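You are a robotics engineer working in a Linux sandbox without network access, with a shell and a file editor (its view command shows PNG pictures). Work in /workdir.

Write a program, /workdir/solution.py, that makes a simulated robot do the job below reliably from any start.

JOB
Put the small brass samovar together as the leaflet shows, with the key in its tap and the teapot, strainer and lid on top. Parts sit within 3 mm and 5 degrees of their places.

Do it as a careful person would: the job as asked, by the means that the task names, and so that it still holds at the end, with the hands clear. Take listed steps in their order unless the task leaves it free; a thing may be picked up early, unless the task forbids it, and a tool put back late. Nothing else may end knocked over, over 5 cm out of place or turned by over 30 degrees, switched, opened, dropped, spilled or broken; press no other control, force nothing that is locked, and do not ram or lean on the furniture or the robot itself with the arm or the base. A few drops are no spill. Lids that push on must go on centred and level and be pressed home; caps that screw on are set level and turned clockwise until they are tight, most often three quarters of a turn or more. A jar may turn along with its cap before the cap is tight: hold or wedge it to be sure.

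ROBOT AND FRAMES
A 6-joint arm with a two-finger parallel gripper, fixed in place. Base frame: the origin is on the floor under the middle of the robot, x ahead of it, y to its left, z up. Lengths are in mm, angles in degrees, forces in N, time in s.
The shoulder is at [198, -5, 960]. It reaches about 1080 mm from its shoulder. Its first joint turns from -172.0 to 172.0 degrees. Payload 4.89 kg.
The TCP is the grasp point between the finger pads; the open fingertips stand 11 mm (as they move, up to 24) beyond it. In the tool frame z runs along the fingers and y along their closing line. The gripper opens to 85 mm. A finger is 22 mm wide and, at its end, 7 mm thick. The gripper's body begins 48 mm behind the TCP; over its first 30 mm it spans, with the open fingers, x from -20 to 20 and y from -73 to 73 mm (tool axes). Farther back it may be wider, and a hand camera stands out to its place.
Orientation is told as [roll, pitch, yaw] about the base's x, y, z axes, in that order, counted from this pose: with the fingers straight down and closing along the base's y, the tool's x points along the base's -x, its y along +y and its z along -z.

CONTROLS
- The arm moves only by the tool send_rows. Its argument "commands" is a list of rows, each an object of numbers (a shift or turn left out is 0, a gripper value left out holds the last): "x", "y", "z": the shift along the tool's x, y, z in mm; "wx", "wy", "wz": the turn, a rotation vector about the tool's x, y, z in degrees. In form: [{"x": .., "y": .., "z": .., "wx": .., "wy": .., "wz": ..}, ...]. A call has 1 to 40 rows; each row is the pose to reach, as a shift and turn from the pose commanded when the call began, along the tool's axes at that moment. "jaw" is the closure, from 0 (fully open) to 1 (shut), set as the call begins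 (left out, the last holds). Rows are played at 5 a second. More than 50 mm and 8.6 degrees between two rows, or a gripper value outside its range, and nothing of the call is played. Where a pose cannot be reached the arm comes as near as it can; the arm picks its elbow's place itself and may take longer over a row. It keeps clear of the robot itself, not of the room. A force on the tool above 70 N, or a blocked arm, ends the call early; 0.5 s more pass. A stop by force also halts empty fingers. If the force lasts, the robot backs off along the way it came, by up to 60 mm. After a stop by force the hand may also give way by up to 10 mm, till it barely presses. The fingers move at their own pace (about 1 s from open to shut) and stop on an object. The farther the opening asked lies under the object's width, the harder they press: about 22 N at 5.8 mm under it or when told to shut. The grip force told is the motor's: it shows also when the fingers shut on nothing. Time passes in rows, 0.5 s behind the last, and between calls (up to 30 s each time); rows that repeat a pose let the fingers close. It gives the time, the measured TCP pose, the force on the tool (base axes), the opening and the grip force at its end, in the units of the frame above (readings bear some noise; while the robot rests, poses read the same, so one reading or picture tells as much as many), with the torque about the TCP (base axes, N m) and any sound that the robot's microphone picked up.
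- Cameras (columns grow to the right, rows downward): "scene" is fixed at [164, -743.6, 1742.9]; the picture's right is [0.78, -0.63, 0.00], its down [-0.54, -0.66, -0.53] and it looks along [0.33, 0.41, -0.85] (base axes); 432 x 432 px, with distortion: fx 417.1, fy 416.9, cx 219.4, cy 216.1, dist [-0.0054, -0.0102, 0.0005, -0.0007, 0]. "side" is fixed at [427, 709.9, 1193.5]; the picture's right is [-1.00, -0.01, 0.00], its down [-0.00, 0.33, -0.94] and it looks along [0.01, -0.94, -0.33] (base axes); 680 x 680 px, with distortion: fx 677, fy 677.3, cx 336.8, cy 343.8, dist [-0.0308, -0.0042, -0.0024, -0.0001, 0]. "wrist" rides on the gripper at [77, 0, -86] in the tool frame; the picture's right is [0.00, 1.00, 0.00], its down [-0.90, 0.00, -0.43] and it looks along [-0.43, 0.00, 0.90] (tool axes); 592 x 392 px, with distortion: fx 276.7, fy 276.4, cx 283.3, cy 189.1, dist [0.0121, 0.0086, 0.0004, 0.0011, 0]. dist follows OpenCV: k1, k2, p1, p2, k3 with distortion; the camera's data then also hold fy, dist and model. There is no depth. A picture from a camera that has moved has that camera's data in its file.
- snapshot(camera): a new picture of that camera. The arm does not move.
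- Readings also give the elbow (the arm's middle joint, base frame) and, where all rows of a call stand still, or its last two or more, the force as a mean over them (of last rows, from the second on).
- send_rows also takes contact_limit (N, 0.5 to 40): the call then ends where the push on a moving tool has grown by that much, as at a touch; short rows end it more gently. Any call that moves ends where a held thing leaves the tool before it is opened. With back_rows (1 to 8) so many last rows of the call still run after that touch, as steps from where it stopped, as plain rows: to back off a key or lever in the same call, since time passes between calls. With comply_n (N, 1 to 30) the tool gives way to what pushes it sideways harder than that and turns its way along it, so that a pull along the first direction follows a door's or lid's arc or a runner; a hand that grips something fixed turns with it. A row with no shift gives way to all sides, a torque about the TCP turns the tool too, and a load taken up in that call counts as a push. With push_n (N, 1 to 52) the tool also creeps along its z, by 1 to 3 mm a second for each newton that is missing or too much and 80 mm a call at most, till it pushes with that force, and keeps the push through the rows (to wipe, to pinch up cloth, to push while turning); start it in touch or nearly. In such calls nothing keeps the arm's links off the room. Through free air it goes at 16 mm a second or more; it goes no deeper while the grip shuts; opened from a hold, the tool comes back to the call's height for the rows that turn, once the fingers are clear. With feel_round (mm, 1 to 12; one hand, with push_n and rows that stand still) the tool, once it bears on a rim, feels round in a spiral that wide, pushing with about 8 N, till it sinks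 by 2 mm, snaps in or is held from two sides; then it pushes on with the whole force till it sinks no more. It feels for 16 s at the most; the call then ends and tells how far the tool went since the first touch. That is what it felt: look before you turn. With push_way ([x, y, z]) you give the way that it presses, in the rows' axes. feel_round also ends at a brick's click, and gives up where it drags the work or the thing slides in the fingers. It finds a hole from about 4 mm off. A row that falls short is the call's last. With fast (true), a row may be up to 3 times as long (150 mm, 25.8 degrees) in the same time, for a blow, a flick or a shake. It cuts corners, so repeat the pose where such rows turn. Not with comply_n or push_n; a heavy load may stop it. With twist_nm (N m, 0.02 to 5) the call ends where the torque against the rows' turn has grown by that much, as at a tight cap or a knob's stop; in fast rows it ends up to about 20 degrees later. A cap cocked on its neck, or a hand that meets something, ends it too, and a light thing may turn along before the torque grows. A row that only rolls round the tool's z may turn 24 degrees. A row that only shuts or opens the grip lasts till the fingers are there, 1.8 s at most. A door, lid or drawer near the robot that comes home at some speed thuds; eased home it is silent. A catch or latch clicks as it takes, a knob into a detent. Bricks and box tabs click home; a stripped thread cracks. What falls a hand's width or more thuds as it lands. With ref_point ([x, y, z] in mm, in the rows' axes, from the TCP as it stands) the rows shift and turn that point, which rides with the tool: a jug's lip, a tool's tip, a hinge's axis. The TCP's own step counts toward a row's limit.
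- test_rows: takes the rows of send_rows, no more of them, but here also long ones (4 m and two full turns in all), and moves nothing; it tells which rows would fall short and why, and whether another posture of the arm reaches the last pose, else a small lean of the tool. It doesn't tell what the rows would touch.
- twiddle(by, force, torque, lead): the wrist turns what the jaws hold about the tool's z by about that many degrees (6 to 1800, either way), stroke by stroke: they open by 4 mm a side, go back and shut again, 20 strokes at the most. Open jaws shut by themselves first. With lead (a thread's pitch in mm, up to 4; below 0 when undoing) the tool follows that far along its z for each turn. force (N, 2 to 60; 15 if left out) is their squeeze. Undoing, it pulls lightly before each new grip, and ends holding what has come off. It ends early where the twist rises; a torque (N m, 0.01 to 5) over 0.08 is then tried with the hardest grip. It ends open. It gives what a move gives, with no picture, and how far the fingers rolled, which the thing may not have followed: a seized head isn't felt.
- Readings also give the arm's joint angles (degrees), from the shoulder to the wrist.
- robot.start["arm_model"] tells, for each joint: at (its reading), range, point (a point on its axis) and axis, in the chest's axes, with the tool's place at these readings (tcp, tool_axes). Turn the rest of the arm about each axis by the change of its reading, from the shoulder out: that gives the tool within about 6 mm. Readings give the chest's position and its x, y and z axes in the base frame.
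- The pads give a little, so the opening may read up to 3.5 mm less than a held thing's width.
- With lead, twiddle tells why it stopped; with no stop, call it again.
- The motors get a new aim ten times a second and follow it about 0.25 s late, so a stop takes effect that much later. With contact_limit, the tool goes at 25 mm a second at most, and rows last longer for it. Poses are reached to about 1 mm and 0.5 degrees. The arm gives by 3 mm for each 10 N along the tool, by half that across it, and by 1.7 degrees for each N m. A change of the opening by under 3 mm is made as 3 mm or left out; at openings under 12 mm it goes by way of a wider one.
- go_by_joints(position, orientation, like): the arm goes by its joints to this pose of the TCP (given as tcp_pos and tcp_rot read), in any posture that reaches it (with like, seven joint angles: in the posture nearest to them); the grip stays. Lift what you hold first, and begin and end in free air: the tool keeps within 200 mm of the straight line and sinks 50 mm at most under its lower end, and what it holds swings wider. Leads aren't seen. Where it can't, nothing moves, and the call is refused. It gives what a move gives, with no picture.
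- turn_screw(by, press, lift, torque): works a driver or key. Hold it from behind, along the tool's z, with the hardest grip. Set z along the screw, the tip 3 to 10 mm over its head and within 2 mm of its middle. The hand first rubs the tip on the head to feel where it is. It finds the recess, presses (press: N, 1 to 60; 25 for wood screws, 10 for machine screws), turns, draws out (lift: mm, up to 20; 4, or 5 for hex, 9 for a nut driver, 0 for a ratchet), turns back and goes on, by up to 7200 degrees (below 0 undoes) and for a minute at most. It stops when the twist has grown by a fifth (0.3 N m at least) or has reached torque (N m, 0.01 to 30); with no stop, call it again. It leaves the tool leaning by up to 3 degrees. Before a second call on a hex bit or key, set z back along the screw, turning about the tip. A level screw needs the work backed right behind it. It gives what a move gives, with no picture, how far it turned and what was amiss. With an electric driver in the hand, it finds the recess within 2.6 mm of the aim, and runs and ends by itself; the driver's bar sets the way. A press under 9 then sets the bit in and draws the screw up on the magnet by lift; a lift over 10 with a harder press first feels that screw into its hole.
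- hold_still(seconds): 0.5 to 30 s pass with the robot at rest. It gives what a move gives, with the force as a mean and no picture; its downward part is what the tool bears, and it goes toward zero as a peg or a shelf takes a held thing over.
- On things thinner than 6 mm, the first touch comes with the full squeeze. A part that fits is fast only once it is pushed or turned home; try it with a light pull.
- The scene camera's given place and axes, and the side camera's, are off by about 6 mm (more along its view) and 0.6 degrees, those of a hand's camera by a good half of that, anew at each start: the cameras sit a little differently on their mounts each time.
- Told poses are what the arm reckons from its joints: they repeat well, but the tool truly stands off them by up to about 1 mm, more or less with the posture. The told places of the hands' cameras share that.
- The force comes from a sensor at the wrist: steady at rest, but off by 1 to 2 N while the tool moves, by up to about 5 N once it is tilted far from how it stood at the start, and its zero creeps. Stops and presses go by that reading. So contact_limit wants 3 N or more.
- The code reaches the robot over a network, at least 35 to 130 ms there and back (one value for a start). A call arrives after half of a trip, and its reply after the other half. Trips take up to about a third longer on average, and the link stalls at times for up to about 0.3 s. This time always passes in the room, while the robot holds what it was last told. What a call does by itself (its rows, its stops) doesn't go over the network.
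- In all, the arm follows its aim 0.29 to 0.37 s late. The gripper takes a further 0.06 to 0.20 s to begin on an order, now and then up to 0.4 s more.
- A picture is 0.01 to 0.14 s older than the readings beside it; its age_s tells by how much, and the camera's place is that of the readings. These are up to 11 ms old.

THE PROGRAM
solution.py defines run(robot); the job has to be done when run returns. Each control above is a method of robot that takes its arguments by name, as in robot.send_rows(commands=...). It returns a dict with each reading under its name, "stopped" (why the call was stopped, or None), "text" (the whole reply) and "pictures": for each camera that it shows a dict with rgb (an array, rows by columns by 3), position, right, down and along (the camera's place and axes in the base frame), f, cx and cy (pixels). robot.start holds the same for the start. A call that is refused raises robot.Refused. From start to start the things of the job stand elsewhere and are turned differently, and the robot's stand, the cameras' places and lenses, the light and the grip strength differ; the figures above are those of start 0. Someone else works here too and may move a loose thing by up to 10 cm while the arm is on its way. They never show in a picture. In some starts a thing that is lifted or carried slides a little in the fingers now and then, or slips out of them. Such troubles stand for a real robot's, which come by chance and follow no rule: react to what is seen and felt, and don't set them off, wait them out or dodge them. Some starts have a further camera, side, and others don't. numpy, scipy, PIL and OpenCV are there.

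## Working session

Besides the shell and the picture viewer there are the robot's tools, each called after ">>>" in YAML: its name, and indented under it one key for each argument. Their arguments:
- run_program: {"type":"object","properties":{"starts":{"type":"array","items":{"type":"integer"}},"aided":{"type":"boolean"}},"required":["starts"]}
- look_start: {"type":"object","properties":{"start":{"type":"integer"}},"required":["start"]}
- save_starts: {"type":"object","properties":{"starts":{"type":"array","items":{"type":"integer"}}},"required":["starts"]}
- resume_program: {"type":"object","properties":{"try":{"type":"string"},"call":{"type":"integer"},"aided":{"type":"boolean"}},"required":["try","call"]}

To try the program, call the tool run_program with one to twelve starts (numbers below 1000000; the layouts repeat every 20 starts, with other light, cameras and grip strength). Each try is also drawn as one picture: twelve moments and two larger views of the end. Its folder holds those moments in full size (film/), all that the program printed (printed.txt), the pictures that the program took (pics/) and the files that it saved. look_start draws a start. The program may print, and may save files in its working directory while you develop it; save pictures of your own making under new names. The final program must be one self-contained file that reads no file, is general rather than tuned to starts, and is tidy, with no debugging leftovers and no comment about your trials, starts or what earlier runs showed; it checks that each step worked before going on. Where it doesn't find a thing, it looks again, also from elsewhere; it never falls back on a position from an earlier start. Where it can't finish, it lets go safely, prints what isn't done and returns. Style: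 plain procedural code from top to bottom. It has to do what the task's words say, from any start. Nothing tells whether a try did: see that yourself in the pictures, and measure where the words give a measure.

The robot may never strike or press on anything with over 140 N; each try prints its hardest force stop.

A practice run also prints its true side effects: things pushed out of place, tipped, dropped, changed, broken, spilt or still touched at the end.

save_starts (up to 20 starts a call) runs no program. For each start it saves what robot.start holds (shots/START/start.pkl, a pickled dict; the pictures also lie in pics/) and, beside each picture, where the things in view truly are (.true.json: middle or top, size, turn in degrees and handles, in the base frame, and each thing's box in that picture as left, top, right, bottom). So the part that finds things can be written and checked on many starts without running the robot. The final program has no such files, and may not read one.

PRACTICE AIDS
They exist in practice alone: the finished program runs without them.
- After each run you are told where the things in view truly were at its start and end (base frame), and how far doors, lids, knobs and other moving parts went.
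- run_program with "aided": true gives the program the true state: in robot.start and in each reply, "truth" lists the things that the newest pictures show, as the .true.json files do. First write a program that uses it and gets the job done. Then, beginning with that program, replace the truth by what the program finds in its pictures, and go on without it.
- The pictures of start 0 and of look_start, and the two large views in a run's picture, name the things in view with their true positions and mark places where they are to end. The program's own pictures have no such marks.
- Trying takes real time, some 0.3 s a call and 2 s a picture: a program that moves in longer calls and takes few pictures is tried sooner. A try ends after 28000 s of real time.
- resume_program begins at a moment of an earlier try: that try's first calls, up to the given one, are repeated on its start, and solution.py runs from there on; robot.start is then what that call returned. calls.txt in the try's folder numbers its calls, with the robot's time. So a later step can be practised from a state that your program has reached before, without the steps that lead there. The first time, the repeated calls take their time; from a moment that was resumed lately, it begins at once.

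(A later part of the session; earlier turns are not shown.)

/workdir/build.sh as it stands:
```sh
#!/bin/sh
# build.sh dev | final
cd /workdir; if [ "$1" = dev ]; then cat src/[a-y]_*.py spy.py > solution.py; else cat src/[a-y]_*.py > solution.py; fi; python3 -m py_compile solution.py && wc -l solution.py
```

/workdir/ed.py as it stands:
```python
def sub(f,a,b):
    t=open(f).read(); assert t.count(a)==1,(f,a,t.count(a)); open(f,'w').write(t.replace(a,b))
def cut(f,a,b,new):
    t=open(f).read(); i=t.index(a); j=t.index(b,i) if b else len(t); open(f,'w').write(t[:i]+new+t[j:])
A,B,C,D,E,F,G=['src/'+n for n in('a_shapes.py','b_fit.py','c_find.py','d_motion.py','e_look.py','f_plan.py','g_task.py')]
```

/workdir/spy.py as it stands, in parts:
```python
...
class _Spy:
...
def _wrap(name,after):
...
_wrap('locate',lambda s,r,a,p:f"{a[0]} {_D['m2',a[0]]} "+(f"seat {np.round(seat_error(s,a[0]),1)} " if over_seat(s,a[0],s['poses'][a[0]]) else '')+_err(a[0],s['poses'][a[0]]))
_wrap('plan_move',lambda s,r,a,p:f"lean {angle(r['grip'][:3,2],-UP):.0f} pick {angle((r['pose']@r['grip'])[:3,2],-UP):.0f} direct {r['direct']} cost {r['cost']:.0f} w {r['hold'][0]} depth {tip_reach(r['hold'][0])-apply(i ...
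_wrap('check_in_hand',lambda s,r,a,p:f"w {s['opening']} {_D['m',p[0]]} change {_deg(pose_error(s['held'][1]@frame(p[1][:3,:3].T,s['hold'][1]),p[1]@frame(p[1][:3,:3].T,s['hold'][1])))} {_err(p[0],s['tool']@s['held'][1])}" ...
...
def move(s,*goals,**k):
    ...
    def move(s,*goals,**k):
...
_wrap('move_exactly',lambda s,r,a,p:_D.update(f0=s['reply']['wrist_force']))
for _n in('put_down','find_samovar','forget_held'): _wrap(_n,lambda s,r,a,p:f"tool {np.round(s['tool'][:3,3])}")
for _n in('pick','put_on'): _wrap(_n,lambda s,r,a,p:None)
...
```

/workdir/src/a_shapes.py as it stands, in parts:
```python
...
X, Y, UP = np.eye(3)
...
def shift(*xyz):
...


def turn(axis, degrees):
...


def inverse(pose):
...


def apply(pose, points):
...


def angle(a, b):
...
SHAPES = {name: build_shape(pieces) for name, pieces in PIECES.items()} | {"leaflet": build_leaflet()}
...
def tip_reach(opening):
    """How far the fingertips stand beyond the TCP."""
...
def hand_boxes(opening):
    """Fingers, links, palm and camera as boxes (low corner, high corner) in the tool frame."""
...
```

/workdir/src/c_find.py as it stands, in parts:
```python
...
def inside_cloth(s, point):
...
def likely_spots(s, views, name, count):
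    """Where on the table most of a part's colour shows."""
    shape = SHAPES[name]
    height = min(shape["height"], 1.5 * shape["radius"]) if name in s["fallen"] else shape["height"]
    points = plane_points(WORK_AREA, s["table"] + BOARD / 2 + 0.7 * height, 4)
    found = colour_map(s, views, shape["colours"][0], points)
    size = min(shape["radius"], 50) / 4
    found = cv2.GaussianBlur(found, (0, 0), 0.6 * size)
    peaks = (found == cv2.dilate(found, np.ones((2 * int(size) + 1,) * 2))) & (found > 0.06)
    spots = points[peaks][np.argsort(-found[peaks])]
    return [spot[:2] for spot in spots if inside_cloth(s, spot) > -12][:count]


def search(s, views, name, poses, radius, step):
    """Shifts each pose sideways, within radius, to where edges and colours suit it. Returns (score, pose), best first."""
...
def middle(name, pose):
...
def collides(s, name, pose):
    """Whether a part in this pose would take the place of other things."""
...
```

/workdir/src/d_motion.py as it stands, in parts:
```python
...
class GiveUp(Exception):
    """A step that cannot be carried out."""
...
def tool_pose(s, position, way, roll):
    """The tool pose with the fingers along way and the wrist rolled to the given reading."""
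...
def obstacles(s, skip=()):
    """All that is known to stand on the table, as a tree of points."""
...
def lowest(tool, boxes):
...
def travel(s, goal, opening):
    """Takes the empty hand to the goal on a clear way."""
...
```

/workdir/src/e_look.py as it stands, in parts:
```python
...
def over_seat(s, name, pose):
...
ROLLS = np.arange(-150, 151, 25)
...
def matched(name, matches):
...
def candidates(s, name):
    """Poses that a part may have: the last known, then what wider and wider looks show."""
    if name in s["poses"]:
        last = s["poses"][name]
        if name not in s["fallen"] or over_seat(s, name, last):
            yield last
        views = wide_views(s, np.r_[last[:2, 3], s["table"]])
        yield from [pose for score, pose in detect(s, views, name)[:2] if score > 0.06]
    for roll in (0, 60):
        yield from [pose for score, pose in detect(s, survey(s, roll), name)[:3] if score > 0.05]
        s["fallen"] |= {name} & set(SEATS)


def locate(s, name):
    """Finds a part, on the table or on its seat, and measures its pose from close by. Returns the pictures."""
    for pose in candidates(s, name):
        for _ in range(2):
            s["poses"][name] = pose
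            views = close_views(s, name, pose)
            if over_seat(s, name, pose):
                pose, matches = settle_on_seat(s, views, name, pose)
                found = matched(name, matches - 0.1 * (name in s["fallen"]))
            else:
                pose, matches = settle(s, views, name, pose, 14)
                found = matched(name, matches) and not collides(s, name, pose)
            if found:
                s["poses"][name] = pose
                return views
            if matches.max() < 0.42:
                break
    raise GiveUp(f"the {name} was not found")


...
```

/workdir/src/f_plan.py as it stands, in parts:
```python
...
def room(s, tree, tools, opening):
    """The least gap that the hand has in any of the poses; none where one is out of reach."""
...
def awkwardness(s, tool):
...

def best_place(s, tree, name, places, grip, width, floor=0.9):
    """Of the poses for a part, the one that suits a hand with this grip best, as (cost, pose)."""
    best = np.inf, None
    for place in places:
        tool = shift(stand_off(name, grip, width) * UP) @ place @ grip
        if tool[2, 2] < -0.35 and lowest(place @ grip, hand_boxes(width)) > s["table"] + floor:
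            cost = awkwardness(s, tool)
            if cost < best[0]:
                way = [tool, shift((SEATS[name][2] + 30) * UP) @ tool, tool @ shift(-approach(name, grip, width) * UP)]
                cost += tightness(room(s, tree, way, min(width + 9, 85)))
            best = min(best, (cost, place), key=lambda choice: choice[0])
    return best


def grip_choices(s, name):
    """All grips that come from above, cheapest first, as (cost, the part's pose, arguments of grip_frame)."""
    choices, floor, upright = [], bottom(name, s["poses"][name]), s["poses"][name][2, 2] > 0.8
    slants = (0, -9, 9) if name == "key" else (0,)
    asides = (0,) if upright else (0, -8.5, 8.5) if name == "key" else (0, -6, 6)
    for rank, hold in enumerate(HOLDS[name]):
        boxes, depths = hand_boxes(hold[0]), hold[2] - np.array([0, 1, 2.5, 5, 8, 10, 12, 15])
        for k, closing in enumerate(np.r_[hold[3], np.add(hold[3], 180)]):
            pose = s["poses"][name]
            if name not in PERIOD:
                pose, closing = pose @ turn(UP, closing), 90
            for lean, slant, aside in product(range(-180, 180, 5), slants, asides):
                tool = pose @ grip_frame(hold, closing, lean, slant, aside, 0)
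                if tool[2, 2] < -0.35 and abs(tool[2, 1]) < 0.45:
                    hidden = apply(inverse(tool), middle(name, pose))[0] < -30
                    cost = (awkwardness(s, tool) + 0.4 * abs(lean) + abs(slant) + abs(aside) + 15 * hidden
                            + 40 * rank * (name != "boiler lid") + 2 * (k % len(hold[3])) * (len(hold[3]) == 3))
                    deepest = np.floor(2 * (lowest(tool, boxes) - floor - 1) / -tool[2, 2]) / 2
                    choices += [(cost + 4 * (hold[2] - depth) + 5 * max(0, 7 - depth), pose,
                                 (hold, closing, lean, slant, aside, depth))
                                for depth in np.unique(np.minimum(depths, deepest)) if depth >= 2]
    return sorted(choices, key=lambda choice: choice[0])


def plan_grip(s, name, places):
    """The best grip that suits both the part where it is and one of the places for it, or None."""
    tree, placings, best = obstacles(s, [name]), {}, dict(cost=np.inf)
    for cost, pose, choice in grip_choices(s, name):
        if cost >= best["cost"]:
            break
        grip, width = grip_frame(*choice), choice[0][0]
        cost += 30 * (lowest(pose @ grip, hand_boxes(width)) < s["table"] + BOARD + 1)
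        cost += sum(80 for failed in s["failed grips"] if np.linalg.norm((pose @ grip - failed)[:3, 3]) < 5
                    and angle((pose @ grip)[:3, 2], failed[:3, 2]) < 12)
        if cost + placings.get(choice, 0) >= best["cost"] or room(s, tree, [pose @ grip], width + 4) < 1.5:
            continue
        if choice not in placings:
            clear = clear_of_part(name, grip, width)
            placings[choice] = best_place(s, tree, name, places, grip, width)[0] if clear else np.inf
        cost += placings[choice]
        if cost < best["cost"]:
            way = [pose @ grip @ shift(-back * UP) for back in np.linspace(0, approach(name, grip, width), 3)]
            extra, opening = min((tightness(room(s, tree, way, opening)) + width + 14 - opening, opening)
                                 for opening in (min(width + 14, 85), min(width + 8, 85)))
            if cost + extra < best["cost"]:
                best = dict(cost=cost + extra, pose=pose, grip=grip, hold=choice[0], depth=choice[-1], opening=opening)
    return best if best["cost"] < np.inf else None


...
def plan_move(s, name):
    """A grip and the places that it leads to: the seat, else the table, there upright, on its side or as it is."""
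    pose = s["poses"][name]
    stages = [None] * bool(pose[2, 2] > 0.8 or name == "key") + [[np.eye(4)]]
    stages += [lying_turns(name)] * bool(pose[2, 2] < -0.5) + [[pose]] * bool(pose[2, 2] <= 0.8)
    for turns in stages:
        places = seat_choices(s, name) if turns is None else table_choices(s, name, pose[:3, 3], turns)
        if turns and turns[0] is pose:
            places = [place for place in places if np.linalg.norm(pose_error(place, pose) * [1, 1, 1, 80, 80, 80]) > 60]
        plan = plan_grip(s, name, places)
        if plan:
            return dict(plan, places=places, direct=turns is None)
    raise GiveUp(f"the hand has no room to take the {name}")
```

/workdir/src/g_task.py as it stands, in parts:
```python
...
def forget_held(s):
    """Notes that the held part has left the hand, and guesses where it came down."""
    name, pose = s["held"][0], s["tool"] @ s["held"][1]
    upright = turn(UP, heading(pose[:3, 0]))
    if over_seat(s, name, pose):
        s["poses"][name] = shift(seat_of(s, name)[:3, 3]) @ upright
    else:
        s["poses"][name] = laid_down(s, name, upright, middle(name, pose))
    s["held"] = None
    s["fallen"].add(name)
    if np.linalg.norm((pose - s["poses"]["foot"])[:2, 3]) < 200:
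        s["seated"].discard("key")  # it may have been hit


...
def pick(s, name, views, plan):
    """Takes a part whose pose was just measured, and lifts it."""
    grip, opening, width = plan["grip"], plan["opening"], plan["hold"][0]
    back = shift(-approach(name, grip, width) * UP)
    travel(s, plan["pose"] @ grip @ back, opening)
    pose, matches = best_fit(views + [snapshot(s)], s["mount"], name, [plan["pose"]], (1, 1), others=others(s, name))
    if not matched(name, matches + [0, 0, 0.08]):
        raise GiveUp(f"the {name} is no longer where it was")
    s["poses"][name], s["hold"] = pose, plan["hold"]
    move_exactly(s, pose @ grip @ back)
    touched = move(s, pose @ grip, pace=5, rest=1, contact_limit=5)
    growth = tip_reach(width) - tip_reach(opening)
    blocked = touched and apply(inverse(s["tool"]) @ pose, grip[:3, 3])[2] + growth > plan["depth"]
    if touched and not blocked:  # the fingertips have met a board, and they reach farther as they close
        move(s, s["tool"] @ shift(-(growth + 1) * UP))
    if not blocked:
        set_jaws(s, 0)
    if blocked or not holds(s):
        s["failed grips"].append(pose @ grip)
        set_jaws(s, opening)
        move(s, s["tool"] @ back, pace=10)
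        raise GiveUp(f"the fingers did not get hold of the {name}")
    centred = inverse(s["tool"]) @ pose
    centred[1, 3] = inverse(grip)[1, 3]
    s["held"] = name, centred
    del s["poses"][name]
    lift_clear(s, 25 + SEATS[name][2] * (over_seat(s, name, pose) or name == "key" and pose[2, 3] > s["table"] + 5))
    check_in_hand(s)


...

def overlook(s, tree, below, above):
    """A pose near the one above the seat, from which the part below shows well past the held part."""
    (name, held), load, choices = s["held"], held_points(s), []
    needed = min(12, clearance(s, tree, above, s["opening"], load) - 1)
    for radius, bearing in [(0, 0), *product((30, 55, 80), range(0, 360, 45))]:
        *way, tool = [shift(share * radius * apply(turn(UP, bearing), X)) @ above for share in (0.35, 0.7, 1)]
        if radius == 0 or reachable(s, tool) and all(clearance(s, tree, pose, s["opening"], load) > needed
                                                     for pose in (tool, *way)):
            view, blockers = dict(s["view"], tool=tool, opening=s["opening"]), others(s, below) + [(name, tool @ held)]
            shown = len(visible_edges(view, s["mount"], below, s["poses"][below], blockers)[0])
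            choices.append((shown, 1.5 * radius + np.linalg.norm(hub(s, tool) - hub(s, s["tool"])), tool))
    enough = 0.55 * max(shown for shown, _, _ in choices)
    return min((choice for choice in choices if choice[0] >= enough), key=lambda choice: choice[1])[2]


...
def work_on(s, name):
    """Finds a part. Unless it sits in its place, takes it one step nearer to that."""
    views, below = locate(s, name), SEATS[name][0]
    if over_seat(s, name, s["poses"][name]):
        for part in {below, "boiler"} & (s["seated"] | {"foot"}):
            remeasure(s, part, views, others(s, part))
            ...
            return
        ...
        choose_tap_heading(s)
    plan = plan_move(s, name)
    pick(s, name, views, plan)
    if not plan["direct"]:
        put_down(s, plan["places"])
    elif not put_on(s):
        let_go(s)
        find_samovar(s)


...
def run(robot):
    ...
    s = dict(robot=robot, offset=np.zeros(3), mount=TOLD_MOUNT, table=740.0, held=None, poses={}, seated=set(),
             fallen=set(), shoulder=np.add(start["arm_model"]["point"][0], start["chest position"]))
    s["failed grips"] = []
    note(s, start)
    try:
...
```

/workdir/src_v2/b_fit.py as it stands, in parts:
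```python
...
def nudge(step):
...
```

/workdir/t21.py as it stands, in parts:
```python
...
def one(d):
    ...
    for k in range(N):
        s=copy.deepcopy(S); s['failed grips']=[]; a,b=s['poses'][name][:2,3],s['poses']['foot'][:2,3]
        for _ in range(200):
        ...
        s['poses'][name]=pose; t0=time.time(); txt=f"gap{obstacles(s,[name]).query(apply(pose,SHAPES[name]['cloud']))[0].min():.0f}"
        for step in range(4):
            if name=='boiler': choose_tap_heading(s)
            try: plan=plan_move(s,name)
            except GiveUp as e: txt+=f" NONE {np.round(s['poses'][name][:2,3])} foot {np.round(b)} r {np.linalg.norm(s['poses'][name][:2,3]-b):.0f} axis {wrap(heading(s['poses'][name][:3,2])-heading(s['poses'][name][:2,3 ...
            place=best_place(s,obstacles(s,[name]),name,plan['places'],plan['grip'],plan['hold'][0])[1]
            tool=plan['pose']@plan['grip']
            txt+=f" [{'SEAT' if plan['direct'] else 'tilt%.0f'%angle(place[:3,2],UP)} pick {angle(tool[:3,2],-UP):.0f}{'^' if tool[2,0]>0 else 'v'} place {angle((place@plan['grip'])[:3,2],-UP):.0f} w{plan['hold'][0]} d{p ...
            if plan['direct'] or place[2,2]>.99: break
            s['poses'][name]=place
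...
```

View /tmp/show.png

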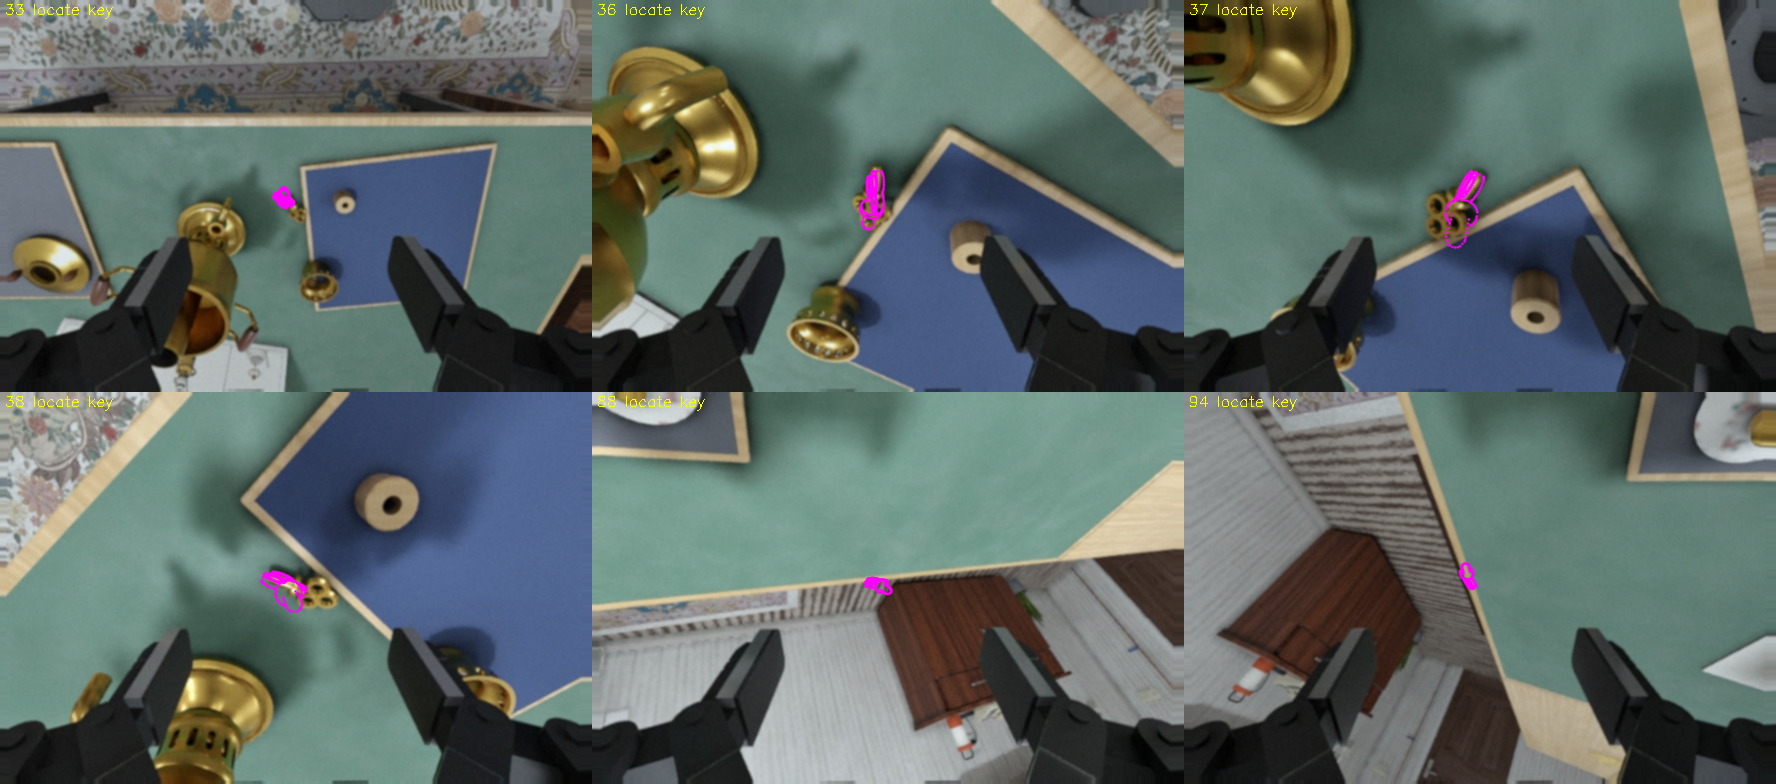

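```bash
cd /workdir && python3 - <<'E'
from ed import *
sub(E,'''        if name not in s["fallen"] or over_seat(s, name, last):
''','''        if name not in s["lost"] or over_seat(s, name, last):
''')
sub(E,'''                found = matched(name, matches) and not collides(s, name, pose)
            if found:
                s["poses"][name] = pose
''','''                found = (matched(name, matches) and not collides(s, name, pose)
                         and (name not in s["fallen"] or search(s, views, name, [pose], 0, 1)[0][0] > 0.15))
            if found:
                s["poses"][name] = pose
                s["lost"].discard(name)
''')
sub(C,"inside_cloth(s, spot) > -12]","inside_cloth(s, spot) > -4]")
sub(G,'''    s["held"] = None
    s["fallen"].add(name)
''','''    s["held"] = None
    s["fallen"].add(name)
    s["lost"].add(name)
''')
sub(G,'''             fallen=set(), shoulder''','''             fallen=set(), lost=set(), shoulder''')
sub(F,'''slants = (0, -9, 9) if name == "key" else (0,)''','''slants = (0,) if name != "key" else (0, -9, 9) if upright else (0, -9, 9, -20, 20)''')
sub(F,'''            return dict(plan, places=places, direct=turns is None)
    raise GiveUp(f"the hand has no room to take the {name}")
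''','''            return dict(plan, places=places, direct=turns is None)
    return None


def plan_nudge(s, name):
    """Poses in which the shut fingers come down beside a part and draw it to where there is more room."""
    tree, pose, choices = obstacles(s, [name]), s["poses"][name], []
    cloud, centre = apply(pose, SHAPES[name]["cloud"]), middle(name, pose)
    part, floor = cKDTree(cloud), max(cloud[:, 2].min(), s["table"]) + 2.5 + 0.15 * np.ptp(cloud[:, 2])
    for bearing in range(0, 360, 30):
        way = apply(turn(UP, bearing), X)
        gaps = [min(tree.query(cloud + far * way)[0].min(), 120) for far in (0, 15, 35, 60)]
        if min(gaps) < min(gaps[0], 8) - 0.5 or inside_cloth(s, centre + 60 * way) < 50:
            continue
        for side, lean, roll in [(0, 0, roll) for roll in ROLLS] + list(product(range(0, 360, 45), (20, 40), ROLLS)):
            tool = tool_pose(s, centre, apply(turn(UP, side) @ turn(X, lean), -UP), roll)
            tool = shift(centre - apply(tool, tip_reach(0) * UP)) @ tool
            tool = shift((((cloud - centre) @ way).min() - 20) * way + (floor - lowest(tool, hand_boxes(0))) * UP) @ tool
            choices.append((awkwardness(s, tool) - gaps[-1] + 40 * np.random.random(), way, tool))
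    for _, way, tool in sorted(choices, key=lambda choice: choice[0]):
        poses = [tool @ shift(-(np.ptp(cloud[:, 2]) + 25) * UP), tool, shift(40 * way) @ tool, shift(72 * way) @ tool]
        if room(s, tree, poses, 0) > 4 and room(s, part, poses[:2], 0) > 2:
            return poses
    raise GiveUp(f"the hand has no room to get at the {name}")
''')
sub(G,'''def overlook(''','''def nudge(s, name):
    """Pushes a part that cannot be gripped where it lies a little way over the cloth."""
    above, beside, _, end = plan_nudge(s, name)
    travel(s, above, 0)
    if move(s, beside, pace=5, contact_limit=4):
        move(s, shift(2 * UP) @ s["tool"])
    start = s["tool"]
    move(s, shift((end - beside)[:3, 3]) @ start, pace=5, contact_limit=8)
    s["poses"][name] = shift(0.8 * (s["tool"] - start)[:3, 3]) @ s["poses"][name]
    s["fallen"].add(name)
    s["lost"].add(name)
    move(s, s["tool"] @ inverse(beside) @ above, pace=10)


def overlook(''')
sub(G,'''    plan = plan_move(s, name)
    pick(s, name, views, plan)
''','''    plan = plan_move(s, name)
    if not plan:
        nudge(s, name)
        return
    pick(s, name, views, plan)
''')
sub('spy.py','''_wrap('plan_move',lambda s,r,a,p:f"lean''','''_wrap('plan_move',lambda s,r,a,p:'NONE' if not r else f"lean''')
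sub('spy.py',"('put_down','find_samovar','forget_held')","('put_down','find_samovar','forget_held','nudge')")
cut('t21.py',"            try: plan=plan_move","            place=best",'''            plan=plan_move(s,name)
            if not plan:
                try: P=plan_nudge(s,name)
                except GiveUp: txt+=f" NONE {np.round(s['poses'][name][:2,3])} foot {np.round(b)}"; break
                s['poses'][name]=shift(.8*(P[3]-P[1])[:3,3])@s['poses'][name]; txt+=f" NUDGE lean {angle(P[1][:3,2],-UP):.0f}"; continue
''')
sub('t21.py','range(4):','range(5):')
E
export OMP_NUM_THREADS=1 OPENBLAS_NUM_THREADS=1; timeout 570 python3 t21.py key 10 lie 022_start0 022_start14 022_start15 016_start4 | grep "NUDGE\|NONE" | cut -c1-200
```

```text
   gap15 NUDGE lean 40 NUDGE lean 40 [tilt100 pick 0v place 0 w30 d4.0 c144] [tilt0 pick 35v place 65 w30 d3.0 c204] 50s
   gap20 NUDGE lean 20 [tilt100 pick 50^ place 50 w30 d3.0 c240] [tilt100 pick 0v place 0 w30 d4.0 c146] [tilt0 pick 55^ place 45 w30 d3.5 c209] 40s
   gap13 NONE [ 626. -117.] foot [ 617. -258.] 42s
   gap39 NUDGE lean 20 [tilt100 pick 10v place 10 w30 d2.0 c190] [tilt100 pick 0v place 0 w30 d4.0 c142] [tilt0 pick 60^ place 40 w30 d3.5 c191] 17s
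   gap31 NUDGE lean 40 [tilt100 pick 0v place 0 w30 d4.0 c156] [SEAT pick 60^ place 40 w30 d3.5 c194] 15s
```

```bash
cd /workdir && python3 - <<'E'
from ed import *
sub(F,'''        cost += sum(80 for failed in s["failed grips"] if np.linalg.norm((pose @ grip - failed)[:3, 3]) < 5
                    and angle((pose @ grip)[:3, 2], failed[:3, 2]) < 12)
''','''        cost += 80 * times_tried(s, pose @ grip, 5)
''')
sub(F,'''def best_place(''','''def times_tried(s, tool, within):
    return sum(np.linalg.norm((tool - tried)[:3, 3]) < within and angle(tool[:3, 2], tried[:3, 2]) < 12
               for tried in s["tried"])


def best_place(''')
sub(F,'''            choices.append((awkwardness(s, tool) - gaps[-1] + 40 * np.random.random(), way, tool))
''','''            choices.append((awkwardness(s, tool) + 80 * times_tried(s, tool, 15) + to_cloth - gaps[-1], way, tool))
''')
sub(F,'''            continue
        for side, lean, roll in''','''            continue
        to_cloth = np.linalg.norm(s["bare cloth"][:, :2] - (centre + 60 * way)[:2], axis=1).min()
        for side, lean, roll in''')
sub(G,'s["failed grips"].append(pose @ grip)','s["tried"].append(pose @ grip)')
sub(G,'''    s["failed grips"] = []
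''','')
sub(G,'lost=set(), shoulder','lost=set(), tried=[],\n             shoulder')
sub(G,'''    travel(s, above, 0)
''','''    s["tried"].append(beside)
    travel(s, above, 0)
''')
sub('t21.py',"s['failed grips']=[]","s['tried']=[]")
E
./build.sh dev; cat sumry.py
```

```text
1744 solution.py
# sumry.py RUN [starts]: the unusual lines of the logs
import sys,glob,re
for d in sorted(glob.glob(f'runs/{sys.argv[1]}_start*'),key=lambda d:int(d.split('start')[1])):
    if sys.argv[2:] and d.split('start')[1] not in sys.argv[2:]: continue
    print('==',d,open(d+'/printed.txt').read().strip().split('\n')[-1][-200:]); part=''; seen={}
    for l in open(d+'/log.txt'):
        l=l.rstrip(); w=l.split(); odd=False
        if len(w)<4: continue
        k=w[3]
        nums=lambda key:[float(x) for x in re.search(key+r' ?\[([^\]]*)\]',l).group(1).split()] if re.search(key+r' ?\[',l) else [0]
        if k=='locate': part=l.split('locate ')[1].split(' [')[0]; seen[part]=seen.get(part,0)+1; odd=seen[part]>2
        if k=='survey': seen[k]=seen.get(k,0)+1; odd=seen[k]>1
        if k=='take_stock': odd='missing []' not in l
        if k in('locate','check_in_hand','inspect'):
            m=re.search(r'tilt ([\d.]+)/(\d+) dyaw (\S+)',l)
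            odd|=not m or max(map(abs,nums('err')))>2.6 or abs(float(m[1])-float(m[2]))>2.2 or abs(float(m[3]))>2.5 or max(map(abs,nums('change')))>1.3 or max(nums('seat'))>2
        elif k=='plan_move': odd=float(w[5])>22 or 'False' in l or float(w[11])>70
        elif k=='lower': odd=float(w[5])>2 or max(map(abs,nums('force')))>4.5
        elif k=='remeasure': odd='MOVED' in l or not min(map(float,re.search(r'\[([^\]]*)\] n',l.split('remeasure')[1])[1].split()))>0.36
        elif k=='STOP': odd='changed' not in l and 'force on the tool c' not in l
        elif k not in('survey','take_stock','round','way'): odd=True
        if odd: print('  ',part,'|',re.sub(r'\s+',' ',l)[:170])
```

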